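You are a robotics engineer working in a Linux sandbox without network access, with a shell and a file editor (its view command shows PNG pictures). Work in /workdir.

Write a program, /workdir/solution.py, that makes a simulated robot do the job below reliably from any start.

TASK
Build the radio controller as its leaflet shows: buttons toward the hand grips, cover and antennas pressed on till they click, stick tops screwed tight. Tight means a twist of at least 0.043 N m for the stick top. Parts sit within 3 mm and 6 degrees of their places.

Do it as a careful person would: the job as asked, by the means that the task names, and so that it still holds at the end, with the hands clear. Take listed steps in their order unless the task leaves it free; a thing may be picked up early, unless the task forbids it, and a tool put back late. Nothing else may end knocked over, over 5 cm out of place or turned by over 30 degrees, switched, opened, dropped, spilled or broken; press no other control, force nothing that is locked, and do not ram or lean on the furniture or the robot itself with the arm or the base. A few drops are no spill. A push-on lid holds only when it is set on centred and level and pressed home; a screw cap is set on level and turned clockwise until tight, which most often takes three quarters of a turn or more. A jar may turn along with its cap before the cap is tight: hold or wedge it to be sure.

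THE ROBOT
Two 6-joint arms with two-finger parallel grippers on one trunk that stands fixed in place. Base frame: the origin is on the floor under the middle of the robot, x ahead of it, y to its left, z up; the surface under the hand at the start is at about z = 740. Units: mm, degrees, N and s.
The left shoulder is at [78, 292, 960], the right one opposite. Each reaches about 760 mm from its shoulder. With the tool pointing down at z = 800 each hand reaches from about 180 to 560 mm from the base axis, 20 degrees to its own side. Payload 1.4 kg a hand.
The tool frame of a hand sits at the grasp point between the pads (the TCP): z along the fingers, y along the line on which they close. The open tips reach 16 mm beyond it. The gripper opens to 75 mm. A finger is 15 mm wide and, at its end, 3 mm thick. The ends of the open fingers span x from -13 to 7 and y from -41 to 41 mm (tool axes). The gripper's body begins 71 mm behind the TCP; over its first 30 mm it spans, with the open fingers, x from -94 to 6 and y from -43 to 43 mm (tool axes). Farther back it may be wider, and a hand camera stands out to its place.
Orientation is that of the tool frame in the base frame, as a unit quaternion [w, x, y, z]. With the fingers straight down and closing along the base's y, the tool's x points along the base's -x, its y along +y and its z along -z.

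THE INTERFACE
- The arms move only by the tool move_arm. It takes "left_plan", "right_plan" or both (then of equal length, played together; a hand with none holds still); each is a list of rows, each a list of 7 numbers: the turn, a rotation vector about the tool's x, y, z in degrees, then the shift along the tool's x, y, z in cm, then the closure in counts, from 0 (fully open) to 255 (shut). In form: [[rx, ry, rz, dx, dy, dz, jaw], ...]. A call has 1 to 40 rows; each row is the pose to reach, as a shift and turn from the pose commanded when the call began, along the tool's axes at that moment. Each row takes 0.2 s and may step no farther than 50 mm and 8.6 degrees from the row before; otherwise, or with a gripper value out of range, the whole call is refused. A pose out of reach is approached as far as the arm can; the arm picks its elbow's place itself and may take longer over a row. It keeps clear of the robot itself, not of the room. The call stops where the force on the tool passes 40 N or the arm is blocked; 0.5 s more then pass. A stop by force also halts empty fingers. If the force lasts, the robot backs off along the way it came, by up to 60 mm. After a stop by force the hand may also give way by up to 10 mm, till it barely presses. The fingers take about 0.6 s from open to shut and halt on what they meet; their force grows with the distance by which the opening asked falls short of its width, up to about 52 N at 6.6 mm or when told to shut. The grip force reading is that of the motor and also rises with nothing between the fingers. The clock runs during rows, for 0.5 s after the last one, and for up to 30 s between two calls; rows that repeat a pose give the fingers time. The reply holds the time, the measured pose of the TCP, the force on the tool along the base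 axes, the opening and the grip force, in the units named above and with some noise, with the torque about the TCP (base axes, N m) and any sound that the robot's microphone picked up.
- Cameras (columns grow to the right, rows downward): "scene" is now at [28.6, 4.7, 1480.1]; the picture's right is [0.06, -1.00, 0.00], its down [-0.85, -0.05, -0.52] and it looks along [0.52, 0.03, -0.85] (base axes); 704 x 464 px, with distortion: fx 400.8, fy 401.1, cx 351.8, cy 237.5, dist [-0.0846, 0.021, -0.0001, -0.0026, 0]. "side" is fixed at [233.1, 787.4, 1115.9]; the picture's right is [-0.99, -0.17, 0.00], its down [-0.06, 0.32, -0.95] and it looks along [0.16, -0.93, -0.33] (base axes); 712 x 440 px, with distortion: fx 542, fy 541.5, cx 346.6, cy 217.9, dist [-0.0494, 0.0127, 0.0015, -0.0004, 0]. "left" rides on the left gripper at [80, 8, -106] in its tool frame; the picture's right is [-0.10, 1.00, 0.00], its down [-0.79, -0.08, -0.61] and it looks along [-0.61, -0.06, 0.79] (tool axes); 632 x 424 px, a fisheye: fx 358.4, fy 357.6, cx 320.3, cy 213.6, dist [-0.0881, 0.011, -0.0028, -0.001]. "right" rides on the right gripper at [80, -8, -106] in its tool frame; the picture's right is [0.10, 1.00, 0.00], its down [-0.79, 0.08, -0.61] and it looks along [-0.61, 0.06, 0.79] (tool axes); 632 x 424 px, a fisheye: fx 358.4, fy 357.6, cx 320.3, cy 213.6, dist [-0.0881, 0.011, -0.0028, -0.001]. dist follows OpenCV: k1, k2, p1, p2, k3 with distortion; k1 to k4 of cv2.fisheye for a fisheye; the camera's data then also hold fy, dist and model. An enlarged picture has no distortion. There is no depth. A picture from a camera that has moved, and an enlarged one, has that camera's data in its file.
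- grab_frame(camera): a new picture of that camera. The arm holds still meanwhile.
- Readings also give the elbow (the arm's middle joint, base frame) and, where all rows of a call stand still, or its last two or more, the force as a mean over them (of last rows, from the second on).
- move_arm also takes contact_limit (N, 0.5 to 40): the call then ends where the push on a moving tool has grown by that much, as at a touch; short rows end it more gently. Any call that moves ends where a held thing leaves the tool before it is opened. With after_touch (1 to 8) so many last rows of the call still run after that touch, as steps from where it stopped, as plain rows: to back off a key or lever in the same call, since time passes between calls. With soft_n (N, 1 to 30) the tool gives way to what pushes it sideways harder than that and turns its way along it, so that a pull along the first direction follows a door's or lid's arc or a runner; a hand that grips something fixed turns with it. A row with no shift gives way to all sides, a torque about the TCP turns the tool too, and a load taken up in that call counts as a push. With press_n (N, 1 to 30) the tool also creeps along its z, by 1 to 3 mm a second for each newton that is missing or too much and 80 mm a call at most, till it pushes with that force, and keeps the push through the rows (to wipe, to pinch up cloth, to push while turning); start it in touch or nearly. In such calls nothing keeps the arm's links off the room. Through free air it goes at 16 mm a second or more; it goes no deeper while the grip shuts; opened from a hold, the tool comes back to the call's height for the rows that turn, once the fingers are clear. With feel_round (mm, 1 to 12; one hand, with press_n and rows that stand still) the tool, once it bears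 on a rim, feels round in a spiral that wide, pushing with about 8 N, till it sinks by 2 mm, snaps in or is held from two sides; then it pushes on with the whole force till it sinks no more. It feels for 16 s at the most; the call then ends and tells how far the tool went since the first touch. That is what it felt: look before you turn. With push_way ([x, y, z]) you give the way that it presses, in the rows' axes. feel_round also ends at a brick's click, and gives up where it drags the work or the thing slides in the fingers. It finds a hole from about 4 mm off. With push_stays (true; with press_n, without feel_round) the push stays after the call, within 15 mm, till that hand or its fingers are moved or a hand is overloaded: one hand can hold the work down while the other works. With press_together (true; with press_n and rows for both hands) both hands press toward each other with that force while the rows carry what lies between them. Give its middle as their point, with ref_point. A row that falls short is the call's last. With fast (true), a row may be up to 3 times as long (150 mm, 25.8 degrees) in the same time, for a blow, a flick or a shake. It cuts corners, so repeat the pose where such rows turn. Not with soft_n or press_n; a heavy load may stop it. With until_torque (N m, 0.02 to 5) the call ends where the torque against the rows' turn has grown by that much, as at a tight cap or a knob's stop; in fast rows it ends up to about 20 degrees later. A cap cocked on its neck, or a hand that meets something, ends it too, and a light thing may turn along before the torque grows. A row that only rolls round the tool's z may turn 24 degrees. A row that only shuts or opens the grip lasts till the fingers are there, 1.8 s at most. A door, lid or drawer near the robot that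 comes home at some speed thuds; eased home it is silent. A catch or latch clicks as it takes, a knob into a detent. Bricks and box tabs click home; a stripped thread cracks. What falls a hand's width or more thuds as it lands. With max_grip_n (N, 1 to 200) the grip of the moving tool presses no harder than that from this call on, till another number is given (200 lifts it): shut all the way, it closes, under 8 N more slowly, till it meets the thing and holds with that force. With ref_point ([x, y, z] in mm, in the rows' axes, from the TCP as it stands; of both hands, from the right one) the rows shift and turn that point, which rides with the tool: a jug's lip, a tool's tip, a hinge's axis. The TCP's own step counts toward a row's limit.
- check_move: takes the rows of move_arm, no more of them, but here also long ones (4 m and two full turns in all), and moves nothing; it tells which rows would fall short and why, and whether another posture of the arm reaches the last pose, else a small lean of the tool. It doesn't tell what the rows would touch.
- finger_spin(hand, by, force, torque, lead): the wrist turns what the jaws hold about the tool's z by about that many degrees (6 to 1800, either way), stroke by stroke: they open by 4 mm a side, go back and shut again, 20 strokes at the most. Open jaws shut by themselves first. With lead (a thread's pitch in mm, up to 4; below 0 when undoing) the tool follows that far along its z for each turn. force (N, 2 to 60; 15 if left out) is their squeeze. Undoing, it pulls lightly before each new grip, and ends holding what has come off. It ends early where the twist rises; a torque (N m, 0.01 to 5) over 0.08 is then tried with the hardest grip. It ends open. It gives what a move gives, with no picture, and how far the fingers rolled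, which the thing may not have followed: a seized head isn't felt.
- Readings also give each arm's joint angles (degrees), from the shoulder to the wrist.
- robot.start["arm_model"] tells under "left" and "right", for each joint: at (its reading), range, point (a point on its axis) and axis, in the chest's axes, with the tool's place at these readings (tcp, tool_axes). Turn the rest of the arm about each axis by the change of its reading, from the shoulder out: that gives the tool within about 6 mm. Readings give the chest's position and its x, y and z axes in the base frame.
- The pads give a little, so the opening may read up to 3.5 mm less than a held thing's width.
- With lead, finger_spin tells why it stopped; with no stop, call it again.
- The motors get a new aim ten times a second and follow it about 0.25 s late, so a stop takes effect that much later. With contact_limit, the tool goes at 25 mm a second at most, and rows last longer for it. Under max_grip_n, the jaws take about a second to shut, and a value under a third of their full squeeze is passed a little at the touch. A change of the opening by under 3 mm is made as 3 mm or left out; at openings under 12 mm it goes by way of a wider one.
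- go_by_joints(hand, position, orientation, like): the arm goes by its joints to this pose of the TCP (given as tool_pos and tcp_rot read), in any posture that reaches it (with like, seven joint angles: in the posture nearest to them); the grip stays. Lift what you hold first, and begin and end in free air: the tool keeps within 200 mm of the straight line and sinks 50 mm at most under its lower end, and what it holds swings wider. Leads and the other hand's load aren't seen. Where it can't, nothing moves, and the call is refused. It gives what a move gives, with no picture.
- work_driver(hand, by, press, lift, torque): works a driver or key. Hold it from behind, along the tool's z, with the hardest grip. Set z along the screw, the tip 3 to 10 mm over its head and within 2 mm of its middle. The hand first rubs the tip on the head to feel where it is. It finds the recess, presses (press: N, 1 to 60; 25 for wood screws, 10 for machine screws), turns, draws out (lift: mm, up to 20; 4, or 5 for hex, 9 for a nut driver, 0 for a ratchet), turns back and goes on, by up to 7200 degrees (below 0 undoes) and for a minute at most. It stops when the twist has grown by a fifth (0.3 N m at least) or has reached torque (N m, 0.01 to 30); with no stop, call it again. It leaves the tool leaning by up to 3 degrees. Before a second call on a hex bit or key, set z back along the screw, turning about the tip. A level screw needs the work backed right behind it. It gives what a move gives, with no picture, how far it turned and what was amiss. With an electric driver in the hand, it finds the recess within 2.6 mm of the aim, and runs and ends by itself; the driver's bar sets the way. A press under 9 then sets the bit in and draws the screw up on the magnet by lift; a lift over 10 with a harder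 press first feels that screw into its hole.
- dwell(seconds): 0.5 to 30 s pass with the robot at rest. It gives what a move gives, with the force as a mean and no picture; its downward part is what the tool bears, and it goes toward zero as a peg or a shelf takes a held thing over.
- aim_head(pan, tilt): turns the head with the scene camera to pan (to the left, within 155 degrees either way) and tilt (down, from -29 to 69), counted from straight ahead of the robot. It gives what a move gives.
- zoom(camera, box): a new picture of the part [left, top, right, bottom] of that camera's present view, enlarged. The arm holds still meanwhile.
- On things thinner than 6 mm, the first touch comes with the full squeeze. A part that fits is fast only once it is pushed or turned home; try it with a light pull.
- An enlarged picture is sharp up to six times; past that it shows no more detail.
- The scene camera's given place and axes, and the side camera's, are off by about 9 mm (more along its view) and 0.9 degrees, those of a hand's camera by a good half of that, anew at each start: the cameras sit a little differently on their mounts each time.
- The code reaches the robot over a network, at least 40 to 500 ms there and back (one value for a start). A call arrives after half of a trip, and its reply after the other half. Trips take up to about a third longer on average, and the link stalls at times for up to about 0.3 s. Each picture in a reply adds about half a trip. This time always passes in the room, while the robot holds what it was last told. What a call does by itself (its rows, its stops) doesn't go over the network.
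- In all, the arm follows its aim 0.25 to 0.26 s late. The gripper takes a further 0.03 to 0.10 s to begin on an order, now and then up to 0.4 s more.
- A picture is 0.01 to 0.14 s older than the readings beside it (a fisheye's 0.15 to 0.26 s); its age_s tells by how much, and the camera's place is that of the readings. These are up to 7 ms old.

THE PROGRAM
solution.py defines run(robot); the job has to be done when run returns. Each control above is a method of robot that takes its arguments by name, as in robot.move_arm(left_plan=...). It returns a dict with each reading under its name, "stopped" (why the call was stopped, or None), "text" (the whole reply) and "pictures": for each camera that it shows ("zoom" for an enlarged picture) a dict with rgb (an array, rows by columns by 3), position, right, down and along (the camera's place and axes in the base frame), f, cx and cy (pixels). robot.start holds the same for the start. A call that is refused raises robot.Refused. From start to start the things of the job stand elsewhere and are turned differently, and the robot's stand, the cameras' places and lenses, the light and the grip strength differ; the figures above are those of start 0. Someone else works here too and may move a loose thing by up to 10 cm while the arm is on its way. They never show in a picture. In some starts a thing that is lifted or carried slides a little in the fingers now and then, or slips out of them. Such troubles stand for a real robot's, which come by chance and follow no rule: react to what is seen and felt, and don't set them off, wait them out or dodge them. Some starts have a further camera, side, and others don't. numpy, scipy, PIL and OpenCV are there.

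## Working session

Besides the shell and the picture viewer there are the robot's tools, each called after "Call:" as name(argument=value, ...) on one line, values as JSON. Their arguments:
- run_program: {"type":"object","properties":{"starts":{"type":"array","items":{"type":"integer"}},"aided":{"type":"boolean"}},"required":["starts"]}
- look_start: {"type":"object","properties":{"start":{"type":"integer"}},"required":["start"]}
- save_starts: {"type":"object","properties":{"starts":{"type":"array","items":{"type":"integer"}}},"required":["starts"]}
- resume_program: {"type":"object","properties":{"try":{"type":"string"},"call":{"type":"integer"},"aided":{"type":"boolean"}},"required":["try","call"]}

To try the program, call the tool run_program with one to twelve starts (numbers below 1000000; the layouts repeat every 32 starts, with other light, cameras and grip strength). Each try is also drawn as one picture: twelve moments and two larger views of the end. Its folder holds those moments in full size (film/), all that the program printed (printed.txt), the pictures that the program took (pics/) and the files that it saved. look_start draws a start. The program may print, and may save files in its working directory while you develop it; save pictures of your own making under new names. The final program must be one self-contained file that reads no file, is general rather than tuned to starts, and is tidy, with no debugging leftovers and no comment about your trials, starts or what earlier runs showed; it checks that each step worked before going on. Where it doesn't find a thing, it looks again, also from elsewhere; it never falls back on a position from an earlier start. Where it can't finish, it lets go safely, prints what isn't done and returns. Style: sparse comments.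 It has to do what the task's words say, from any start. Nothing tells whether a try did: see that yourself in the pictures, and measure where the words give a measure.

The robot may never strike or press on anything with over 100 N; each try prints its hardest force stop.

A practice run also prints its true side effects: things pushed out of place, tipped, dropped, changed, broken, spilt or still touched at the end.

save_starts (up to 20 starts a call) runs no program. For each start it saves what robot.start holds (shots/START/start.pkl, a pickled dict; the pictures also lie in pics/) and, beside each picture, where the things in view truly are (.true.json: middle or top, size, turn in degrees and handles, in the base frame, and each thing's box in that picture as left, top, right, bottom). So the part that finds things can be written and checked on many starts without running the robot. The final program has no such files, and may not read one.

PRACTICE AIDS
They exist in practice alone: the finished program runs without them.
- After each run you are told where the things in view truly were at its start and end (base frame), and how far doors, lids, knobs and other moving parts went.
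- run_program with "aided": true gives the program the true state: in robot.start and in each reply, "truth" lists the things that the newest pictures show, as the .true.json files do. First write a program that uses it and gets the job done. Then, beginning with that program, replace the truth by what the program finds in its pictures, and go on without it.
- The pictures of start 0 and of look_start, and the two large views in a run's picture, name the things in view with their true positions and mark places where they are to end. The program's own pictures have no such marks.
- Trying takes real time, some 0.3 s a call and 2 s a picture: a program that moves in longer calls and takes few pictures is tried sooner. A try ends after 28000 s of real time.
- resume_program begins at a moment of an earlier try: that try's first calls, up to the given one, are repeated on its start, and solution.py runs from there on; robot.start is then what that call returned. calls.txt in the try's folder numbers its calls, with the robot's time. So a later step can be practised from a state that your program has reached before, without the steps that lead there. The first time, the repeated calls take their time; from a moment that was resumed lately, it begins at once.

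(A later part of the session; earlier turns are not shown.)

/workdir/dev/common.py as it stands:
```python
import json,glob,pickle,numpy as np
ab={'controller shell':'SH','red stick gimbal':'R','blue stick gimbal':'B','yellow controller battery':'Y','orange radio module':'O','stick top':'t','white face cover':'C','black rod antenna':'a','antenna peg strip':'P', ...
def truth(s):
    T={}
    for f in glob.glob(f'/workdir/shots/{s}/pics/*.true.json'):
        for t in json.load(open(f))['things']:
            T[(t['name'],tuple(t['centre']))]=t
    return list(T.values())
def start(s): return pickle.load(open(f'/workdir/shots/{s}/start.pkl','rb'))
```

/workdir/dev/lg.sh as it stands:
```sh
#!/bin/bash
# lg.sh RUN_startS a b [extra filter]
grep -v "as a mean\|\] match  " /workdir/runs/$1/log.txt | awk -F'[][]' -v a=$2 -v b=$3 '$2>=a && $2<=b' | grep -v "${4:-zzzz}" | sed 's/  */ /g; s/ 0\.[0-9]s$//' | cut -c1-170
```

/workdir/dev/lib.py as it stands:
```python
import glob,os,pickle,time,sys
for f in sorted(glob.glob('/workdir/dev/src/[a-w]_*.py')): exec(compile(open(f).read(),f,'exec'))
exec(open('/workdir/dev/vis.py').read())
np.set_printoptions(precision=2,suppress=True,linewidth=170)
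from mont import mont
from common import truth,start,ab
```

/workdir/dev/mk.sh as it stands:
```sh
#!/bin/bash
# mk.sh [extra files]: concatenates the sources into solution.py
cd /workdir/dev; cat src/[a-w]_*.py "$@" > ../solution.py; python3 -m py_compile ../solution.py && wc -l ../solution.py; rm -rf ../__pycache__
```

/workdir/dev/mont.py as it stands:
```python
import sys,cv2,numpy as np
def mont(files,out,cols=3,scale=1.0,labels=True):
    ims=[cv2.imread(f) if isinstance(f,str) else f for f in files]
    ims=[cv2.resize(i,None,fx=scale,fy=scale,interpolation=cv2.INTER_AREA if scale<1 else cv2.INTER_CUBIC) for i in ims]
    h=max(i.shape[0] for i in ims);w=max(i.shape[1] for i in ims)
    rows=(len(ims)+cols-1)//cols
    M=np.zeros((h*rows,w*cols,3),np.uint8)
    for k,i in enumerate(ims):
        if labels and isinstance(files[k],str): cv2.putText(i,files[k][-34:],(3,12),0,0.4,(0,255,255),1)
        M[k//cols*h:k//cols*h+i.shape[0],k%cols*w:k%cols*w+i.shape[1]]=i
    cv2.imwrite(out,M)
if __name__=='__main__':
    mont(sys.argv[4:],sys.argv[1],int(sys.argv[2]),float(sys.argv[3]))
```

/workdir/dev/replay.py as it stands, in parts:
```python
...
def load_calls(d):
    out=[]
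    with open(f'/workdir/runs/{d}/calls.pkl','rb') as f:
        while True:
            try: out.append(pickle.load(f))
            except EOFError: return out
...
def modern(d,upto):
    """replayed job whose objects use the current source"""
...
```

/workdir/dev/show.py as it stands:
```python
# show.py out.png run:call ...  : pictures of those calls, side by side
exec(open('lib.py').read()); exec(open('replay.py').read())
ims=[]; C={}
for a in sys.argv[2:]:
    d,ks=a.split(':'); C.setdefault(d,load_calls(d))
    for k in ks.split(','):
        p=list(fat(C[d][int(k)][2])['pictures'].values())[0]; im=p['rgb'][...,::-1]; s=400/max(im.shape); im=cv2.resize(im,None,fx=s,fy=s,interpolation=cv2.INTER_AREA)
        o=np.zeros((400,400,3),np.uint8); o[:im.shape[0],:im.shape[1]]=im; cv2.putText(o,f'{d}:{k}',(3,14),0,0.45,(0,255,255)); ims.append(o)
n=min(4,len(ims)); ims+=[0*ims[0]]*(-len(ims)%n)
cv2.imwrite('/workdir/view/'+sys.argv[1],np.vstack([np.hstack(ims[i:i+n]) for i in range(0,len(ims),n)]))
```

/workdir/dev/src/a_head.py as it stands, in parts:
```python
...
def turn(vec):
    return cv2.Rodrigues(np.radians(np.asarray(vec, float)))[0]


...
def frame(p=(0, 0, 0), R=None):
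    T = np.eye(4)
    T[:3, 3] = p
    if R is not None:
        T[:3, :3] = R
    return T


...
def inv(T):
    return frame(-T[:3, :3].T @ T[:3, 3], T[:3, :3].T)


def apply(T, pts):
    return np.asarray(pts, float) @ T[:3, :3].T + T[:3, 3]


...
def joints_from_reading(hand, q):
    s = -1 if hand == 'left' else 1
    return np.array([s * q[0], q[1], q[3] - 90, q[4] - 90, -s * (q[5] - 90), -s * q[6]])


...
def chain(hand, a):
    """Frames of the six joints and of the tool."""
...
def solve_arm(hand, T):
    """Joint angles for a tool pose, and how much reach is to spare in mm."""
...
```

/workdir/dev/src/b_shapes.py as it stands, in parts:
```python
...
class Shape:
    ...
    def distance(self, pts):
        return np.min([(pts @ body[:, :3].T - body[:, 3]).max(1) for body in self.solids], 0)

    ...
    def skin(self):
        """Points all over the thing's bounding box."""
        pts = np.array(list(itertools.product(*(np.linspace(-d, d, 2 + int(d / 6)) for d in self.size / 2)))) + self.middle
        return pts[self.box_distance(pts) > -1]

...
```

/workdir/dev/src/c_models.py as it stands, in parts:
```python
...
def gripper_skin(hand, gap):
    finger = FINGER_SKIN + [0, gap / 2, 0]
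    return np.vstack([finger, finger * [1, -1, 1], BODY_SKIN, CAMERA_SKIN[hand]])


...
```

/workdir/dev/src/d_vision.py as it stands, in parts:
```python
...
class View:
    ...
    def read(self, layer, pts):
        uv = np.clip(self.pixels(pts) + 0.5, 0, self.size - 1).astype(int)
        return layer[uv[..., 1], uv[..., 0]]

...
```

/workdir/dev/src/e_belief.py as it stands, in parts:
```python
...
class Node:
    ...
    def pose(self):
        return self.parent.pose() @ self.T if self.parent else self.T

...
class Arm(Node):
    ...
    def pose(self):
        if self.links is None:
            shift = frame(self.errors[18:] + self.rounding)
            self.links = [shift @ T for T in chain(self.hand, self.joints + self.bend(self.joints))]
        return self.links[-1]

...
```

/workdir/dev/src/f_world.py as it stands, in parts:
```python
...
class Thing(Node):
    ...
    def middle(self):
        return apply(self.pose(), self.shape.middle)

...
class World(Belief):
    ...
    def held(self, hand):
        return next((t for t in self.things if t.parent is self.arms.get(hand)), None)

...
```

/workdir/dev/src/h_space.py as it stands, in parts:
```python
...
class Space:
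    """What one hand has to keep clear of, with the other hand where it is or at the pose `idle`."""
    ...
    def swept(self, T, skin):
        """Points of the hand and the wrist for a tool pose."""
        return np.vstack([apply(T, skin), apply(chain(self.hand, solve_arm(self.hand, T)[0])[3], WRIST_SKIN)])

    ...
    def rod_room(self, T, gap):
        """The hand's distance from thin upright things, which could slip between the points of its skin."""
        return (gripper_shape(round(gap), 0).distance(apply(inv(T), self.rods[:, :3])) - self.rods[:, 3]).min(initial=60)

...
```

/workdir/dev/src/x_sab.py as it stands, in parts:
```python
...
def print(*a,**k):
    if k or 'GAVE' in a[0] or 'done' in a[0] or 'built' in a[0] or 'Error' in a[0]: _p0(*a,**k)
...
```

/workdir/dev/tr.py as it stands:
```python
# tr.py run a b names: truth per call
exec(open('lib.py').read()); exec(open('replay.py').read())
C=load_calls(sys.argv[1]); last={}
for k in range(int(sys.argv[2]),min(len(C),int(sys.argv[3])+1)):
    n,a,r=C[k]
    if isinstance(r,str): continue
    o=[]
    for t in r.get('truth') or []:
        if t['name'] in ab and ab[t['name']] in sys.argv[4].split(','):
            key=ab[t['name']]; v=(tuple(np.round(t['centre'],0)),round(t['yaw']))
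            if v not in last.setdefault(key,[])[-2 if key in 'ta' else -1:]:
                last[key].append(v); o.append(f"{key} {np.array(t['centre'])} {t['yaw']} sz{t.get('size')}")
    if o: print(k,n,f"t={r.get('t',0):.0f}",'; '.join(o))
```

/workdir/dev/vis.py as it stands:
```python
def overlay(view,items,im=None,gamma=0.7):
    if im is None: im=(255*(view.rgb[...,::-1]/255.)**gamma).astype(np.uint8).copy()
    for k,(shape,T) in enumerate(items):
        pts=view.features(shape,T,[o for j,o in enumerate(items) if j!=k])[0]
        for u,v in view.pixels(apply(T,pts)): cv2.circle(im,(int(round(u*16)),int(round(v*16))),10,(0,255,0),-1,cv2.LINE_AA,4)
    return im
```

```bash
cd /workdir/dev; grep -c SABOTAGE ../runs/021_*/log.txt; grep "TROUBLE" ../runs/021_*/log.txt | cut -c9-150; python3 - <<'E'
exec(open('lib.py').read()); exec(open('replay.py').read())
C=load_calls('021_start0')
for k,(n,a,r) in enumerate(C[:75]):
    if n=='move_arm' and k>45: print(k,[ (h,len(v),v[0][6]) if h.endswith('plan') else (h,v) for h,v in a.items()],r['t'])
E
```

```text
../runs/021_start0/log.txt:0
../runs/021_start11/log.txt:0
../runs/021_start14/log.txt:0
../runs/021_start16/log.txt:0
../runs/021_start17/log.txt:0
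../runs/021_start22/log.txt:0
../runs/021_start23/log.txt:0
../runs/021_start4/log.txt:0
../runs/021_start5/log.txt:0
../runs/021_start6/log.txt:0
../runs/021_start7/log.txt:0
../runs/021_start8/log.txt:0
021_start0/log.txt:[56] TROUBLE left arm: stopped in row 29 (left hand): the held thing left the tool
021_start11/log.txt:[89] TROUBLE things have been moved
021_start14/log.txt:[48] TROUBLE things have been moved
021_start17/log.txt:[43] TROUBLE things have been moved
021_start4/log.txt:[146] TROUBLE the fingers do not get round the battery
021_start6/log.txt:[44] TROUBLE things have been moved
021_start7/log.txt:[48] TROUBLE things have been moved
46 [('left_plan', 1, 85)] 37.6
49 [('left_plan', 2, 85)] 39.9
51 [('left_plan', 6, 85)] 42.5
53 [('left_plan', 2, 255), ('max_grip_n', 200)] 44.5
54 [('left_plan', 5, 255)] 46.4
56 [('left_plan', 29, 255)] 53.7
57 [('left_plan', 5, 255)] 55.5
58 [('left_plan', 2, 255)] 56.8
63 [('left_plan', 28, 85)] 66.7
64 [('left_plan', 1, 85)] 67.8
67 [('left_plan', 3, 85)] 70.5
69 [('left_plan', 5, 85)] 73.0
71 [('left_plan', 2, 255), ('max_grip_n', 200)] 75.0
72 [('left_plan', 5, 255)] 76.8
74 [('left_plan', 17, 255)] 81.8
```

```bash
cd /workdir/dev; tail -8 ../runs/021_start0/solution.py; grep -n "upto" ../runs/021_start0/solution.py
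```

```text
Job.assemble=_a1
_p0=print
def print(*a,**k):
    if k or 'GAVE' in a[0] or 'done' in a[0] or 'built' in a[0] or 'Error' in a[0]: _p0(*a,**k)
_run=run
def run(robot):
    try: _run(Tap(Saboteur(robot)) if not hasattr(robot,'upto') else Tap(robot))
    except Exception: say(traceback.format_exc()); print('Error',traceback.format_exc().splitlines()[-1])
2326:    try: _run(Tap(Saboteur(robot)) if not hasattr(robot,'upto') else Tap(robot))
```

```bash
cd /workdir/dev; sed -i "s/if not hasattr(robot,'upto')/if type(robot).__name__!='Replay'/" src/x_sab.py; ./mk.sh src/x_log.py src/x_sab.py; python3 tr.py 021_start7 0 394 SH | cut -c1-70 | head -30; python3 tr.py 021_start23 0 355 SH | cut -c1-70| head -20
```

```text
2327 ../solution.py
0 start t=0 SH [487.  36. 752.] 28.0 sz[160.0, 118.0, 25.0]
228 move_arm t=274 SH [487.  36. 753.] 28.0 sz[160.0, 118.0, 25.0]
230 move_arm t=278 SH [487.  36. 752.] 28.0 sz[160.0, 118.0, 25.0]
355 move_arm t=448 SH [487.  36. 753.] 28.0 sz[160.0, 118.0, 25.0]
357 move_arm t=452 SH [487.  36. 752.] 28.0 sz[160.0, 118.0, 25.0]
375 move_arm t=478 SH [486.  48. 752.] 37.0 sz[160.0, 118.0, 25.0]
388 move_arm t=494 SH [487.  48. 753.] 37.0 sz[160.0, 118.0, 25.0]
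390 move_arm t=497 SH [486.  48. 752.] 37.0 sz[160.0, 118.0, 25.0]
0 start t=0 SH [ 425. -209.  752.] -74.0 sz[160.0, 118.0, 25.0]
220 move_arm t=293 SH [ 425. -209.  753.] -74.0 sz[160.0, 118.0, 25.0]
222 move_arm t=296 SH [ 425. -209.  752.] -74.0 sz[160.0, 118.0, 25.0]
252 move_arm t=338 SH [ 425. -208.  752.] -74.0 sz[160.0, 118.0, 25.0]
317 move_arm t=431 SH [ 425. -208.  753.] -74.0 sz[160.0, 118.0, 25.0]
319 move_arm t=435 SH [ 425. -208.  752.] -74.0 sz[160.0, 118.0, 25.0]
334 move_arm t=461 SH [ 432. -208.  752.] -70.0 sz[160.0, 118.0, 25.0]
348 move_arm t=479 SH [ 432. -208.  753.] -70.0 sz[160.0, 118.0, 25.0]
350 move_arm t=482 SH [ 432. -208.  752.] -70.0 sz[160.0, 118.0, 25.0]
```

Call:
run_program(starts=[4,5,6,8,11,16,17,22], aided=true)

```text
start 4: the program ran to its end; ended at 830 s after 721 calls; force stops 0; side effects: none; picture: runs/022_start4/film.png
truly, at the start (base frame, mm): controller shell middle [382.0, 143.0, 752.0], turned 99.0 degrees; red stick gimbal middle [220.0, 202.0, 762.0], turned 139.0 degrees; blue stick gimbal middle [240.0, 348.0, 762.0], turned 24.0 degrees; yellow controller battery middle [617.0, 62.0, 750.0], turned -76.0 degrees; orange radio module middle [494.0, -56.0, 753.0], turned -50.0 degrees; stick top middle [478.0, -98.0, 749.0], turned 131.0 degrees; stick top middle [398.0, -77.0, 749.0], turned 74.0 degrees; white face cover middle [234.0, 63.0, 747.0], turned -35.0 degrees; black rod antenna middle [513.0, 28.0, 790.0], turned -36.0 degrees; black rod antenna middle [557.0, -3.0, 790.0], turned -36.0 degrees; radio controller leaflet middle [573.0, 330.0, 873.0], turned -47.0 degrees; antenna peg strip middle [535.0, 12.0, 748.0], turned -36.0 degrees; brass thumb nut middle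 [196.0, 494.0, 746.0], turned -45.0 degrees; brass thumb nut middle [242.0, 540.0, 746.0], turned -45.0 degrees; red dust cap middle [295.0, 593.0, 747.0], turned -45.0 degrees
truly, at the end (base frame, mm): controller shell middle [381.0, 143.0, 752.0], turned 99.0 degrees; red stick gimbal middle [386.0, 97.0, 767.0], turned 99.0 degrees; blue stick gimbal middle [371.0, 188.0, 767.0], turned -171.0 degrees; orange radio module middle [336.0, 135.0, 758.0], turned -81.0 degrees; stick top middle [371.0, 188.0, 794.0], turned 71.0 degrees; stick top middle [386.0, 97.0, 794.0], turned -91.0 degrees; white face cover middle [379.0, 142.0, 763.0], turned 99.0 degrees; black rod antenna middle [257.0, 27.0, 747.0], turned -109.0 degrees; black rod antenna middle [345.0, 82.0, 798.0], turned -119.0 degrees; brass thumb nut middle [196.0, 494.0, 746.0], turned -45.0 degrees; brass thumb nut middle [242.0, 540.0, 746.0], turned -45.0 degrees; red dust cap middle [295.0, 593.0, 747.0], turned -45.0 degrees; radio controller leaflet middle [573.0, 330.0, 873.0], turned -47.0 degrees; orange cell grid middle [115.0, 589.0, 744.0], turned -45.0 degrees; blue contact board middle [193.0, 667.0, 744.0], turned -45.0 degrees; antenna peg strip middle [535.0, 12.0, 748.0], turned -36.0 degrees
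GAVE UP antenna by the blue stick too many tries at the antenna by the blue stick
The controller is built.

start 5: the program ran to its end; ended at 906 s after 783 calls; force stops 0; side effects: none; picture: runs/022_start5/film.png
truly, at the start (base frame, mm): controller shell middle [450.0, 53.0, 752.0], turned -71.0 degrees; red stick gimbal middle [296.0, 251.0, 762.0], turned -101.0 degrees; blue stick gimbal middle [394.0, 245.0, 762.0], turned 172.0 degrees; yellow controller battery middle [297.0, 148.0, 750.0], turned -152.0 degrees; orange radio module middle [645.0, -201.0, 753.0], turned -122.0 degrees; stick top middle [689.0, -86.0, 749.0], turned 145.0 degrees; stick top middle [299.0, -27.0, 749.0], turned 71.0 degrees; white face cover middle [530.0, -157.0, 747.0], turned 145.0 degrees; black rod antenna middle [589.0, -9.0, 790.0], turned -54.0 degrees; black rod antenna middle [621.0, -53.0, 790.0], turned -54.0 degrees; brass thumb nut middle [267.0, 423.0, 746.0], turned -45.0 degrees; antenna peg strip middle [605.0, -31.0, 748.0], turned -54.0 degrees; brass thumb nut middle [313.0, 469.0, 746.0], turned -45.0 degrees; radio controller leaflet middle [702.0, 129.0, 873.0], turned -48.0 degrees
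truly, at the end (base frame, mm): controller shell middle [450.0, 52.0, 752.0], turned -71.0 degrees; red stick gimbal middle [438.0, 96.0, 767.0], turned -161.0 degrees; blue stick gimbal middle [468.0, 10.0, 767.0], turned -71.0 degrees; orange radio module middle [493.0, 67.0, 758.0], turned -71.0 degrees; stick top middle [468.0, 10.0, 794.0], turned 156.0 degrees; stick top middle [438.0, 96.0, 794.0], turned 157.0 degrees; white face cover middle [453.0, 53.0, 763.0], turned -71.0 degrees; black rod antenna middle [476.0, 118.0, 798.0], turned 161.0 degrees; black rod antenna middle [511.0, 16.0, 798.0], turned 89.0 degrees; brass thumb nut middle [267.0, 423.0, 746.0], turned -45.0 degrees; brass thumb nut middle [313.0, 469.0, 746.0], turned -45.0 degrees; orange cell grid middle [186.0, 518.0, 744.0], turned -45.0 degrees; red dust cap middle [366.0, 522.0, 747.0], turned -45.0 degrees; blue contact board middle [264.0, 596.0, 744.0], turned -45.0 degrees
The controller is built.

start 6: the program ran to its end; ended at 1447 s after 1011 calls; force stops 0; side effects: rc radio on the floor; picture: runs/022_start6/film.png
truly, at the start (base frame, mm): controller shell middle [465.0, 121.0, 752.0], turned 63.0 degrees; red stick gimbal middle [304.0, 313.0, 762.0], turned -127.0 degrees; blue stick gimbal middle [304.0, 193.0, 762.0], turned 18.0 degrees; yellow controller battery middle [543.0, -79.0, 750.0], turned -86.0 degrees; orange radio module middle [462.0, -128.0, 753.0], turned -37.0 degrees; stick top middle [369.0, 212.0, 749.0], turned 64.0 degrees; stick top middle [638.0, -156.0, 749.0], turned 10.0 degrees; white face cover middle [378.0, 4.0, 747.0], turned -47.0 degrees; black rod antenna middle [579.0, 49.0, 790.0], turned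 -68.0 degrees; black rod antenna middle [599.0, -1.0, 790.0], turned -68.0 degrees; antenna peg strip middle [589.0, 24.0, 748.0], turned -68.0 degrees; radio controller leaflet middle [614.0, 338.0, 873.0], turned -53.0 degrees; brass thumb nut middle [267.0, 494.0, 746.0], turned -45.0 degrees; brass thumb nut middle [313.0, 540.0, 746.0], turned -45.0 degrees
truly, at the end (base frame, mm): controller shell middle [465.0, 121.0, 752.0], turned 63.0 degrees; red stick gimbal middle [442.0, 81.0, 767.0], turned 153.0 degrees; blue stick gimbal middle [483.0, 164.0, 767.0], turned 63.0 degrees; yellow controller battery middle [463.0, 122.0, 755.0], turned -117.0 degrees; orange radio module middle [245.0, -63.0, 7.0], turned -156.0 degrees; stick top middle [442.0, 81.0, 794.0], turned 19.0 degrees; stick top middle [483.0, 164.0, 794.0], turned -19.0 degrees; white face cover middle [403.0, -41.0, 747.0], turned -15.0 degrees; black rod antenna middle [400.0, 93.0, 798.0], turned -144.0 degrees; black rod antenna middle [449.0, 190.0, 798.0], turned 132.0 degrees; brass thumb nut middle [267.0, 494.0, 746.0], turned -45.0 degrees; brass thumb nut middle [313.0, 540.0, 746.0], turned -45.0 degrees; orange cell grid middle [186.0, 589.0, 744.0], turned -45.0 degrees; red dust cap middle [366.0, 593.0, 747.0], turned -45.0 degrees; radio controller leaflet middle [614.0, 338.0, 873.0], turned -53.0 degrees; blue contact board middle [263.0, 667.0, 744.0], turned -45.0 degrees
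GAVE UP radio module the module is not to be seen
GAVE UP cover the cover is not to be seen
The controller is built.

start 8: the program ran to its end; ended at 606 s after 564 calls; force stops 0; side effects: none; picture: runs/022_start8/film.png
truly, at the start (base frame, mm): controller shell middle [433.0, -385.0, 752.0], turned 81.0 degrees; red stick gimbal middle [350.0, -172.0, 762.0], turned -133.0 degrees; blue stick gimbal middle [439.0, -50.0, 762.0], turned 69.0 degrees; yellow controller battery middle [304.0, -419.0, 750.0], turned -118.0 degrees; orange radio module middle [499.0, -554.0, 753.0], turned 126.0 degrees; stick top middle [229.0, -346.0, 749.0], turned -4.0 degrees; stick top middle [443.0, -649.0, 749.0], turned 48.0 degrees; white face cover middle [221.0, -449.0, 747.0], turned 86.0 degrees; black rod antenna middle [359.0, -523.0, 790.0], turned -94.0 degrees; black rod antenna middle [355.0, -577.0, 790.0], turned -94.0 degrees; brass thumb nut middle [488.0, 60.0, 746.0], turned -90.0 degrees; antenna peg strip middle [357.0, -550.0, 748.0], turned -94.0 degrees; brass thumb nut middle [553.0, 60.0, 746.0], turned -90.0 degrees; orange cell grid middle [498.0, 185.0, 744.0], turned -90.0 degrees; red dust cap middle [628.0, 60.0, 747.0], turned -90.0 degrees; blue contact board middle [608.0, 185.0, 744.0], turned -90.0 degrees
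truly, at the end (base frame, mm): controller shell middle [433.0, -385.0, 752.0], turned 81.0 degrees; red stick gimbal middle [422.0, -430.0, 767.0], turned 81.0 degrees; blue stick gimbal middle [437.0, -340.0, 767.0], turned -9.0 degrees; orange radio module middle [388.0, -378.0, 758.0], turned 81.0 degrees; stick top middle [422.0, -430.0, 794.0], turned -13.0 degrees; stick top middle [437.0, -340.0, 794.0], turned 33.0 degrees; white face cover middle [430.0, -385.0, 763.0], turned 81.0 degrees; black rod antenna middle [379.0, -431.0, 798.0], turned 161.0 degrees; black rod antenna middle [397.0, -325.0, 798.0], turned -77.0 degrees; antenna peg strip middle [357.0, -550.0, 748.0], turned -94.0 degrees; orange cell grid middle [498.0, 185.0, 744.0], turned -90.0 degrees; brass thumb nut middle [488.0, 60.0, 746.0], turned -90.0 degrees; pack case middle [548.0, 335.0, 793.0], turned -90.0 degrees; purple cell middle [492.0, 498.0, 780.0], turned 10.0 degrees; brass thumb nut middle [553.0, 60.0, 746.0], turned -90.0 degrees; radio controller leaflet middle [653.0, -376.0, 873.0], turned -86.0 degrees
The controller is built.

start 11: the program ran to its end; ended at 727 s after 635 calls; force stops 0; side effects: none; picture: runs/022_start11/film.png
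truly, at the start (base frame, mm): controller shell middle [427.0, 155.0, 752.0], turned -43.0 degrees; red stick gimbal middle [311.0, 334.0, 762.0], turned 44.0 degrees; blue stick gimbal middle [258.0, 157.0, 762.0], turned 30.0 degrees; yellow controller battery middle [512.0, 64.0, 750.0], turned 123.0 degrees; orange radio module middle [483.0, 238.0, 753.0], turned 139.0 degrees; stick top middle [593.0, -28.0, 749.0], turned 37.0 degrees; stick top middle [403.0, -61.0, 749.0], turned 64.0 degrees; white face cover middle [327.0, 47.0, 747.0], turned -52.0 degrees; black rod antenna middle [606.0, 55.0, 790.0], turned -39.0 degrees; black rod antenna middle [648.0, 21.0, 790.0], turned -39.0 degrees; radio controller leaflet middle [595.0, 387.0, 873.0], turned -35.0 degrees; brass thumb nut middle [232.0, 529.0, 746.0], turned -45.0 degrees; antenna peg strip middle [627.0, 38.0, 748.0], turned -39.0 degrees; brass thumb nut middle [278.0, 575.0, 746.0], turned -45.0 degrees
truly, at the end (base frame, mm): controller shell middle [427.0, 156.0, 752.0], turned -43.0 degrees; red stick gimbal middle [394.0, 189.0, 767.0], turned 47.0 degrees; blue stick gimbal middle [463.0, 127.0, 767.0], turned -43.0 degrees; orange radio module middle [458.0, 189.0, 758.0], turned 137.0 degrees; stick top middle [463.0, 127.0, 794.0], turned -95.0 degrees; stick top middle [394.0, 189.0, 794.0], turned -69.0 degrees; white face cover middle [429.0, 158.0, 763.0], turned -43.0 degrees; black rod antenna middle [418.0, 226.0, 798.0], turned 36.0 degrees; black rod antenna middle [498.0, 153.0, 798.0], turned -3.0 degrees; brass thumb nut middle [232.0, 529.0, 746.0], turned -45.0 degrees; brass thumb nut middle [278.0, 575.0, 746.0], turned -45.0 degrees; radio controller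 leaflet middle [595.0, 387.0, 873.0], turned -35.0 degrees; red dust cap middle [331.0, 628.0, 747.0], turned -45.0 degrees; orange cell grid middle [150.0, 624.0, 744.0], turned -45.0 degrees; blue contact board middle [228.0, 702.0, 744.0], turned -45.0 degrees
The controller is built.

start 16: the program ran to its end; ended at 734 s after 563 calls; force stops 0; side effects: none; picture: runs/022_start16/film.png
truly, at the start (base frame, mm): controller shell middle [399.0, 141.0, 752.0], turned -156.0 degrees; red stick gimbal middle [292.0, 476.0, 762.0], turned -48.0 degrees; blue stick gimbal middle [232.0, 301.0, 762.0], turned -131.0 degrees; yellow controller battery middle [535.0, 82.0, 750.0], turned 101.0 degrees; orange radio module middle [419.0, -122.0, 753.0], turned -50.0 degrees; stick top middle [248.0, 235.0, 749.0], turned -73.0 degrees; stick top middle [488.0, -164.0, 749.0], turned 99.0 degrees; white face cover middle [287.0, 37.0, 747.0], turned -52.0 degrees; black rod antenna middle [471.0, 16.0, 790.0], turned -77.0 degrees; black rod antenna middle [483.0, -37.0, 790.0], turned -77.0 degrees; antenna peg strip middle [477.0, -10.0, 748.0], turned -77.0 degrees; radio controller leaflet middle [570.0, 307.0, 873.0], turned -49.0 degrees; brass thumb nut middle [161.0, 529.0, 746.0], turned -45.0 degrees; brass thumb nut middle [207.0, 575.0, 746.0], turned -45.0 degrees
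truly, at the end (base frame, mm): controller shell middle [399.0, 141.0, 752.0], turned -156.0 degrees; red stick gimbal middle [442.0, 158.0, 767.0], turned -66.0 degrees; blue stick gimbal middle [359.0, 120.0, 767.0], turned 114.0 degrees; yellow controller battery middle [401.0, 139.0, 755.0], turned 24.0 degrees; orange radio module middle [418.0, 100.0, 758.0], turned 24.0 degrees; stick top middle [442.0, 158.0, 794.0], turned -45.0 degrees; stick top middle [359.0, 120.0, 794.0], turned 67.0 degrees; white face cover middle [400.0, 139.0, 763.0], turned -156.0 degrees; black rod antenna middle [467.0, 122.0, 798.0], turned -8.0 degrees; black rod antenna middle [369.0, 77.0, 798.0], turned -110.0 degrees; brass thumb nut middle [161.0, 529.0, 746.0], turned -45.0 degrees; brass thumb nut middle [207.0, 575.0, 746.0], turned -45.0 degrees; radio controller leaflet middle [570.0, 307.0, 873.0], turned -49.0 degrees; red dust cap middle [260.0, 628.0, 747.0], turned -45.0 degrees; antenna peg strip middle [477.0, -10.0, 748.0], turned -77.0 degrees; orange cell grid middle [80.0, 624.0, 744.0], turned -45.0 degrees
The controller is built.

start 17: the program ran to its end; ended at 850 s after 747 calls; force stops 0; side effects: rc battery on the floor; picture: runs/022_start17/film.png
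truly, at the start (base frame, mm): controller shell middle [432.0, 164.0, 752.0], turned 120.0 degrees; red stick gimbal middle [407.0, 335.0, 762.0], turned -75.0 degrees; blue stick gimbal middle [209.0, 270.0, 762.0], turned -30.0 degrees; yellow controller battery middle [479.0, -139.0, 750.0], turned -135.0 degrees; orange radio module middle [574.0, 117.0, 753.0], turned 12.0 degrees; stick top middle [247.0, 158.0, 749.0], turned 53.0 degrees; stick top middle [268.0, 108.0, 749.0], turned 64.0 degrees; white face cover middle [362.0, 5.0, 747.0], turned 143.0 degrees; black rod antenna middle [521.0, 42.0, 790.0], turned -76.0 degrees; black rod antenna middle [534.0, -10.0, 790.0], turned -76.0 degrees; brass thumb nut middle [232.0, 529.0, 746.0], turned -45.0 degrees; antenna peg strip middle [527.0, 16.0, 748.0], turned -76.0 degrees; brass thumb nut middle [278.0, 575.0, 746.0], turned -45.0 degrees; radio controller leaflet middle [608.0, 382.0, 873.0], turned -55.0 degrees; red dust cap middle [331.0, 628.0, 747.0], turned -45.0 degrees; orange cell grid middle [150.0, 624.0, 744.0], turned -45.0 degrees
truly, at the end (base frame, mm): controller shell middle [432.0, 164.0, 752.0], turned 120.0 degrees; red stick gimbal middle [452.0, 122.0, 767.0], turned 120.0 degrees; blue stick gimbal middle [407.0, 203.0, 767.0], turned -61.0 degrees; yellow controller battery middle [237.0, -275.0, 10.0], turned -54.0 degrees; orange radio module middle [392.0, 142.0, 758.0], turned -60.0 degrees; stick top middle [407.0, 203.0, 794.0], turned -144.0 degrees; stick top middle [452.0, 122.0, 794.0], turned -25.0 degrees; white face cover middle [429.0, 162.0, 763.0], turned 119.0 degrees; black rod antenna middle [419.0, 94.0, 798.0], turned 0.0 degrees; black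 rod antenna middle [365.0, 188.0, 798.0], turned -30.0 degrees; brass thumb nut middle [232.0, 529.0, 746.0], turned -45.0 degrees; brass thumb nut middle [278.0, 575.0, 746.0], turned -45.0 degrees; red dust cap middle [331.0, 628.0, 747.0], turned -45.0 degrees; radio controller leaflet middle [608.0, 382.0, 873.0], turned -55.0 degrees; orange cell grid middle [150.0, 624.0, 744.0], turned -45.0 degrees; blue contact board middle [228.0, 702.0, 744.0], turned -45.0 degrees
GAVE UP battery the battery is not to be seen
GAVE UP top of the red stick the top is not to be seen
The controller is built.

start 22: the program ran to its end; ended at 591 s after 536 calls; force stops 0; side effects: none; picture: runs/022_start22/film.png
truly, at the start (base frame, mm): controller shell middle [400.0, 154.0, 752.0], turned -41.0 degrees; red stick gimbal middle [239.0, 221.0, 762.0], turned 152.0 degrees; blue stick gimbal middle [542.0, 81.0, 762.0], turned 54.0 degrees; yellow controller battery middle [521.0, -86.0, 750.0], turned -50.0 degrees; orange radio module middle [623.0, -36.0, 753.0], turned -46.0 degrees; stick top middle [469.0, -26.0, 749.0], turned 52.0 degrees; stick top middle [635.0, 10.0, 749.0], turned 175.0 degrees; white face cover middle [282.0, 69.0, 747.0], turned 113.0 degrees; black rod antenna middle [501.0, 28.0, 790.0], turned -47.0 degrees; black rod antenna middle [538.0, -12.0, 790.0], turned -47.0 degrees; antenna peg strip middle [520.0, 8.0, 748.0], turned -47.0 degrees; radio controller leaflet middle [621.0, 258.0, 873.0], turned -38.0 degrees
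truly, at the end (base frame, mm): controller shell middle [399.0, 154.0, 752.0], turned -41.0 degrees; red stick gimbal middle [367.0, 187.0, 767.0], turned 49.0 degrees; blue stick gimbal middle [436.0, 125.0, 767.0], turned -41.0 degrees; yellow controller battery middle [401.0, 157.0, 755.0], turned -41.0 degrees; orange radio module middle [430.0, 188.0, 758.0], turned 139.0 degrees; stick top middle [367.0, 187.0, 794.0], turned 67.0 degrees; stick top middle [436.0, 125.0, 794.0], turned 160.0 degrees; white face cover middle [401.0, 156.0, 763.0], turned -41.0 degrees; black rod antenna middle [470.0, 153.0, 798.0], turned 163.0 degrees; black rod antenna middle [389.0, 224.0, 798.0], turned 14.0 degrees; brass thumb nut middle [161.0, 529.0, 746.0], turned -45.0 degrees; brass thumb nut middle [207.0, 575.0, 746.0], turned -45.0 degrees; radio controller leaflet middle [621.0, 258.0, 873.0], turned -38.0 degrees; red dust cap middle [260.0, 628.0, 747.0], turned -45.0 degrees; antenna peg strip middle [520.0, 8.0, 748.0], turned -47.0 degrees; orange cell grid middle [80.0, 624.0, 744.0], turned -45.0 degrees
The controller is built.
```

```bash
cd /workdir/dev; ./lg.sh 021_start7 362 378 "track\|scan"; python3 tr.py 021_start7 362 378 SH,a | cut -c1-140; echo; ./lg.sh 021_start23 324 337 "track\|scan"; python3 tr.py 021_start23 324 337 SH,a | cut -c1-140
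```

```text
[369] before grip [-2.05 -1.29 -1.31 0.36 -0.25 0.05]
[370] before grip [-1.78 0.27 -0.92 -0.01 -0.18 -0.13]
[371] before grip [ 2.09 -0.55 1.09 -0.1 -0.1 0.04]
[374] held [ 2.71 0. 0.67 -0.05 1.73 -0.02] 11.6 0
[374] plan antenna 2.1 1.0s
[374] PLAN leave antenna True 2.133466399113714 2.133466399113714 [513.89 99.14 755.94]
[374] route right to [508.79 94.02 825.26] n14 top 836
362 move_arm t=460 SH [487.  36. 752.] 28.0 sz[160.0, 118.0, 25.0]; a [418.  51. 798.] 41.0 sz[14.0, 14.0, 84.0]; a [634. -91. 790.] -33.0 s
373 move_arm t=472 a [634. -91. 810.] -33.0 sz[14.0, 14.0, 84.0]
374 zoom t=0 a [418.  51. 798.] 41.0 sz[14.0, 14.0, 84.0]
375 move_arm t=478 SH [486.  48. 752.] 37.0 sz[160.0, 118.0, 25.0]; a [416.  53. 798.] 50.0 sz[14.0, 14.0, 84.0]; a [516. 100. 831.] -19.0 s
376 move_arm t=479 a [516.  99. 830.] -19.0 sz[14.0, 14.0, 84.0]
377 zoom t=0 a [416.  53. 798.] 50.0 sz[14.0, 14.0, 84.0]
378 move_arm t=482 a [502. 117. 818.] -18.0 sz[14.0, 14.0, 84.0]

[330] before grip [-0.29 0.33 0.26 -0.19 -0.13 0.07]
[333] held [-0.4 -0.02 0.54 -0.31 0.69 -0.22] 11.6 0
[333] plan antenna 0.3
[333] PLAN leave antenna True 0.28518545140722845 0.28518545140722845 [ 485.78 -244.5 755.86]
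[333] route right to [ 485.19 -242.41 838.12] n14 top 851
324 move_arm t=446 SH [ 425. -208.  752.] -74.0 sz[160.0, 118.0, 25.0]; a [ 454. -144.  798.] -66.0 sz[14.0, 14.0, 84.0]; a [ 393. -421.  79
332 move_arm t=455 a [ 393. -422.  811.] -81.0 sz[14.0, 14.0, 84.0]
333 zoom t=0 a [ 454. -144.  798.] -66.0 sz[14.0, 14.0, 84.0]
334 move_arm t=461 SH [ 432. -208.  752.] -70.0 sz[160.0, 118.0, 25.0]; a [ 456. -142.  798.] -62.0 sz[14.0, 14.0, 84.0]; a [ 476. -254.  82
335 move_arm t=462 a [ 478. -253.  825.] -127.0 sz[14.0, 14.0, 84.0]
336 move_arm t=463 a [ 456. -142.  798.] -62.0 sz[14.0, 14.0, 84.0]; a [ 478. -253.  826.] -127.0 sz[14.0, 14.0, 84.0]
```

```bash
cd /workdir/dev; for s in 4 5 6 8 11 16 17 22; do echo "== $s"; grep "TROUBLE\|PLAN take\|GAVE" ../runs/022_start$s/log.txt | awk '{ if ($2=="PLAN") printf "%s%s:%s%s%s ", $1,substr($4,1,3), substr($5,1,1), $6, ($NF=="True"?"L":""); else if ($0 ~ /SABOTAGE/) printf "X "; else { $2=""; printf "{%s} ", substr($0,1,60)} } END {print ""}'; done
```

```text
== 4
[70]red:l-12 X [91]red:l0 [122]blu:l0 X [141]blu:l0 [172]bat:l36 {[178]  things have been moved} [182]bat:r51 {[188]  the battery is not seen where it was} [198]bat:r51 X [219]bat:r51 [241]bat:l0 [276]mod:r16 X [301]mod:r16 [332]cov:l-12 X [353]cov:l0 [372]top:r0 X [395]top:l0 [429]top:l30 X [449]top:l30 [482]ant:l-12 X [509]ant:r30 X [540]ant:r54L {[585]  there is no way to get hold of the antenna by the blu} {[618]  there is no way to get hold of the antenna by the blu} {[647]  there is no way to get hold of the antenna by the blu} {[681]  there is no way to get hold of the antenna by the blu} {[710]  there is no way to get hold of the antenna by the blu} {[710]  UP antenna by the blue stick too many tries at the an} 
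== 5
[41]red:l0 X [61]red:l0 [101]blu:l8 X [120]blu:l16 [151]bat:l0 X [169]bat:l0 [200]mod:r51 X [222]mod:r51 [244]mod:l8 [277]cov:r16 X [298]cov:r16 [330]top:l0 X [353]top:r41L [390]top:r48 X [435]top:l-30L [471]ant:r30 X [560]ant:l54L {[616]  the antenna by the red stick does not find its seat} {[662]  the antenna by the red stick does not find its seat} [676]ant:l0 [713]ant:r30 X [744]ant:r51L 
== 6
[36]red:l0 X [62]red:l0 [92]blu:l0 X [116]blu:l-12 [153]bat:r30 X [177]bat:l-24 {[216]  the battery is not home yet} [220]bat:l8 [257]mod:r30 X {[395]  UP radio module the module is not to be seen} [396]cov:l0 X [415]cov:l16 {[426]  the fingers missed the cover} [431]cov:l0 {[435]  the cover is not seen where it was} {[573]  UP cover the cover is not to be seen} [574]top:l0 X [604]top:l0 [636]top:r54 X [662]top:r54 [686]top:l0 {[701]  the fingers do not get round the top} [704]top:l0 {[717]  the fingers do not get round the top} [720]top:l0 {[733]  the fingers do not get round the top} [736]top:l0 {[749]  the fingers do not get round the top} [752]top:l8 {[754]  the left arm falls short of its goal} [757]top:l8 {[770]  the fingers do not get round the top} [773]top:l-12 {[786]  the fingers do not get round the top} [789]top:l8 {[802]  the fingers do not get round the top} [805]top:l8 {[807]  the left arm falls short of its goal} [810]top:l8 {[812]  the left arm falls short of its goal} [815]top:l8 {[828]  the fingers do not get round the top} [831]top:l16 [866]ant:l30 X {[886]  the left arm is held back by something} [899]ant:l0 [928]ant:l36 X [970]ant:l51L 
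== 8
[38]red:r0 X [63]red:r8 [95]blu:r0 X [115]blu:r0 [146]bat:r0 X [167]bat:r0 [198]mod:r16 X [222]cov:r-20 X [245]cov:r-20 [270]cov:r0 [300]top:r-12 X [328]top:r54L {[341]  the fingers do not get round the top} [344]top:r56L [381]top:r-30 X [426]top:r-30 [461]ant:r0 X [481]ant:r0 [510]ant:r0 X {[532]  the antenna by the blue stick is not home yet} [536]ant:r0 
== 11
[85]red:l0 X [107]red:l8 {[111]  the red is not seen where it was} [121]red:l8 [153]blu:l0 X [170]blu:l0 [200]bat:l0 X [216]bat:l0 [248]mod:l0 X [269]mod:l23L {[273]  the module is not seen where it was} [280]mod:l0 [310]cov:l0 {[315]  things have been moved} [318]cov:l0 X [334]cov:l16 [365]top:l0 X [394]top:r51L [418]top:l0 [452]top:r30 X [490]top:l54L [523]ant:l30 X [543]ant:l30 [574]ant:l41 X [593]ant:l36 
== 16
[46]red:l0 X [72]red:l8 {[76]  the red is not seen where it was} [94]red:l16 {[100]  the red is not seen where it was} [116]blu:l-12 X [136]blu:l0 [166]bat:l16 X [185]bat:r8L {[195]  the battery is not seen where it was} [202]bat:l-12 [235]mod:r23 X [255]mod:r23 [286]cov:r23 X [303]cov:r23 [333]top:l0 X [355]top:l0 [386]top:r51 X [407]top:r54L [439]ant:l0 X [470]ant:l54L [500]ant:r0 X [521]ant:l0 
== 17
[36]red:l0 X [62]red:l16 [94]blu:l-24 X {[130]  there is no way to get hold of the blue gimbal} [131]blu:l-12 [163]bat:r30 X {[274]  UP battery the battery is not to be seen} [275]mod:l23 X {[301]  there is no way to get hold of the radio module} [304]mod:l8 [342]cov:l8 X [363]cov:l0 [393]top:l0 X {[585]  UP top of the red stick the top is not to be seen} [586]top:l0 X [612]top:l0 [643]ant:l-12 X {[666]  the antenna by the red stick is not home yet} [670]ant:l0 [688]ant:l23 X [708]ant:l23 
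== 22
[37]red:l0 X [60]red:l8 {[64]  the red is not seen where it was} [70]red:l8 [100]blu:l23 X [117]blu:l16 [148]bat:r30 X [166]bat:r30 [200]ant:r23 X [227]mod:l56 X [247]mod:l30 [277]cov:r0 X [307]cov:l0 [340]top:l0 X [362]top:l0 [393]top:l45 X [413]top:l0 [447]ant:l0 [476]ant:l-12 X [495]ant:l-12 
```

```bash
cd /workdir/dev; cat > t43.py <<'E'
exec(open('lib.py').read()); exec(open('replay.py').read())
d,k=sys.argv[1],int(sys.argv[2]); j=modern(d,k-1); w=j.world; n,a,r=j.calls[k]; h='left' if 'left_plan' in a else 'right'; arm=w.arms[h]; held=w.held(h)
T0=chain(h,j.motion.aim[h])[-1]; sp=Space(w,h); sk=gripper_skin(h,arm.gap)
for t in w.things: print(t.kind,t.middle(),t.placed)
for row in a[h+'_plan']:
    q=solve_arm(h,T0@frame(np.array(row[3:6])*10,turn(row[:3])))[0]; arm.joints=q; arm.links=None; T=arm.pose()
    o=[]
    for name,pts in (('hand',sp.swept(T,sk)),('held',apply(T@held.T,held.shape.skin()))) if held else (('hand',sp.swept(T,sk)),):
        o.append(min((round(float(t.shape.distance(apply(inv(t.pose()),pts)).min())),t.kind) for t in w.things if t is not held))
    print(T[:3,3].round(),q.round(1),o,round(sp.rod_room(T,arm.gap)))
print(joints_from_reading(h,r[h+'_joint angles']),r[h+'_force'])
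E
python3 t43.py 021_start23 334; python3 t43.py 021_start7 375 | tail -22; python3 show.py s.png 021_start23:333,336 021_start7:374,377
```

```text
shell [ 429.51 -204.51  752.48] True
cover [ 429.68 -204.42  763.27] True
red [ 417.07 -159.79  767.34] True
blue [ 442.   -248.7   768.18] True
battery [ 429.51 -204.51  755.38] True
module [ 470.9  -192.72  757.64] True
strip [ 391.21 -390.6   748.5 ] True
antenna [ 393.6  -418.44  811.15] True
antenna [ 455.9  -140.73  797.9 ] True
top [ 442.33 -249.01  793.96] True
top [ 417.18 -159.82  794.02] True
[ 393. -417.  836.] [-19.6  38.6  -3.1 -29.6  -0.2  -8.4] [(72, 'strip'), (37, 'strip')] 60
[ 391. -415.  854.] [-19.5  36.6  -4.  -26.6  -0.2  -8.7] [(90, 'strip'), (55, 'strip')] 60
[ 369. -403.  852.] [-19.   31.7   4.6 -30.1  -0.1 -10.3] [(88, 'strip'), (52, 'strip')] 60
[ 349. -391.  851.] [-18.4  27.1  11.9 -32.8  -0.  -12. ] [(88, 'strip'), (52, 'strip')] 60
[ 328. -379.  851.] [-17.8  22.6  18.7 -35.    0.  -13.7] [(88, 'strip'), (52, 'strip')] 60
[ 310. -363.  851.] [-16.5  18.3  24.7 -36.8   0.1 -17.6] [(88, 'strip'), (52, 'strip')] 60
[ 296. -345.  851.] [-14.5  14.4  30.  -38.2   0.2 -23.7] [(87, 'strip'), (54, 'strip')] 60
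[ 290. -323.  851.] [-11.6  11.9  33.3 -38.9   0.3 -33.1] [(87, 'strip'), (64, 'strip')] 60
[ 300. -304.  850.] [ -8.3  12.9  32.3 -38.8   0.4 -43.3] [(80, 'shell'), (58, 'strip')] 60
[ 317. -288.  850.] [ -5.7  15.3  29.1 -37.7   0.5 -51.9] [(79, 'shell'), (60, 'blue')] 60
[ 338. -277.  850.] [ -3.7  18.6  24.7 -36.7   0.6 -58.2] [(69, 'cover'), (43, 'shell')] 60
[ 359. -268.  850.] [ -2.1  22.3  19.6 -35.2   0.7 -63. ] [(58, 'top'), (43, 'shell')] 60
[ 382. -261.  850.] [ -1.   26.2  13.7 -33.3   0.7 -66.7] [(40, 'top'), (29, 'cover')] 54
[ 404. -254.  850.] [ -0.1  30.4   7.3 -31.1   0.8 -69.5] [(31, 'top'), (22, 'top')] 42
[ 428. -250.  850.] [  0.5  35.   -0.1 -28.3   0.8 -71. ] [(31, 'top'), (1, 'top')] 42
[ 451. -246.  850.] [  0.9  39.9  -8.2 -25.1   0.8 -72.5] [(31, 'top'), (-2, 'top')] 42
[ 474. -242.  850.] [  1.4  45.1 -17.3 -21.3   0.8 -73.9] [(32, 'top'), (17, 'top')] 42
[ 485. -241.  844.] [  1.6  48.1 -21.5 -20.2   0.8 -74.5] [(27, 'top'), (22, 'blue')] 37
[ 484. -241.  835.] [  1.6  48.5 -19.9 -22.    0.8 -74.5] [(22, 'top'), (13, 'cover')] 34
[  1.2  47.7 -18.8 -21.5  -0.  -74.1] [3.2, 0.8, -0.7]
antenna [634.07 -94.81 810.  ] True
antenna [418.72  48.07 797.95] True
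top [527.88  57.97 793.42] True
top [445.89  14.29 793.88] True
[629. -98. 824.] [ 19.7  60.3 -36.2 -61.3   5.4  13.4] [(59, 'strip'), (38, 'strip')] 60
[ 630. -104.  841.] [ 19.2  58.7 -37.4 -58.6   5.3  13.2] [(77, 'strip'), (55, 'strip')] 60
[ 628. -129.  838.] [ 17.   56.  -31.5 -61.5   5.   12.9] [(74, 'strip'), (52, 'strip')] 60
[ 627. -153.  838.] [ 14.8  53.6 -27.2 -63.5   4.8  12.7] [(74, 'strip'), (52, 'strip')] 60
[ 611. -143.  838.] [ 16.3  50.5 -21.4 -65.9   3.6  11.1] [(74, 'strip'), (52, 'strip')] 60
[ 601. -121.  838.] [ 18.9  50.1 -20.8 -66.    3.   10.2] [(74, 'strip'), (52, 'strip')] 60
[593. -98. 834.] [ 21.5  51.  -21.7 -65.2   2.5   9.6] [(70, 'strip'), (48, 'strip')] 60
[584. -74. 834.] [ 24.1  51.4 -22.6 -64.8   2.1   9. ] [(70, 'strip'), (48, 'strip')] 60
[576. -51. 834.] [ 26.6  52.  -23.7 -64.2   1.8   8.6] [(62, 'shell'), (48, 'strip')] 60
[567. -29. 834.] [ 29.1  52.8 -25.2 -63.4   1.5   8.2] [(56, 'cover'), (40, 'shell')] 60
[557.  -6. 834.] [ 31.6  53.7 -26.9 -62.6   1.2   7.9] [(44, 'top'), (33, 'cover')] 60
[547.  17. 834.] [ 34.   54.8 -29.  -61.5   1.    7.6] [(25, 'top'), (26, 'blue')] 36
[536.  39. 834.] [ 36.5  55.9 -31.1 -60.6   0.9   7.4] [(16, 'top'), (5, 'top')] 22
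[525.  61. 834.] [ 38.8  57.3 -33.8 -59.3   0.8   7.3] [(16, 'top'), (0, 'top')] 19
[514.  83. 834.] [ 41.2  59.2 -37.3 -57.5   0.7   7.2] [(17, 'top'), (12, 'top')] 23
[508.  95. 831.] [ 42.4  60.6 -39.2 -57.1   0.7   7.1] [(22, 'top'), (22, 'blue')] 28
[507.  94. 820.] [ 42.4  61.  -37.6 -58.9   0.7   7.1] [(19, 'top'), (11, 'cover')] 26
[ 42.4  60.  -37.5 -59.2  -0.1   7.3] [5.5, 4.8, 0.6]Traceback (most recent call last):
  File "/workdir/dev/show.py", line 7, in <module>
    p=list(fat(C[d][int(k)][2])['pictures'].values())[0]; im=p['rgb'][...,::-1]; s=400/max(im.shape); im=cv2.resize(im,None,fx=s,fy=s,interpolation=cv2.INTER_AREA)
      ~~~~~~~~~~~~~~~~~~~~~~~~~~~~~~~~~~~~~~~~~~~~~~~^^^
IndexError: list index out of range
```

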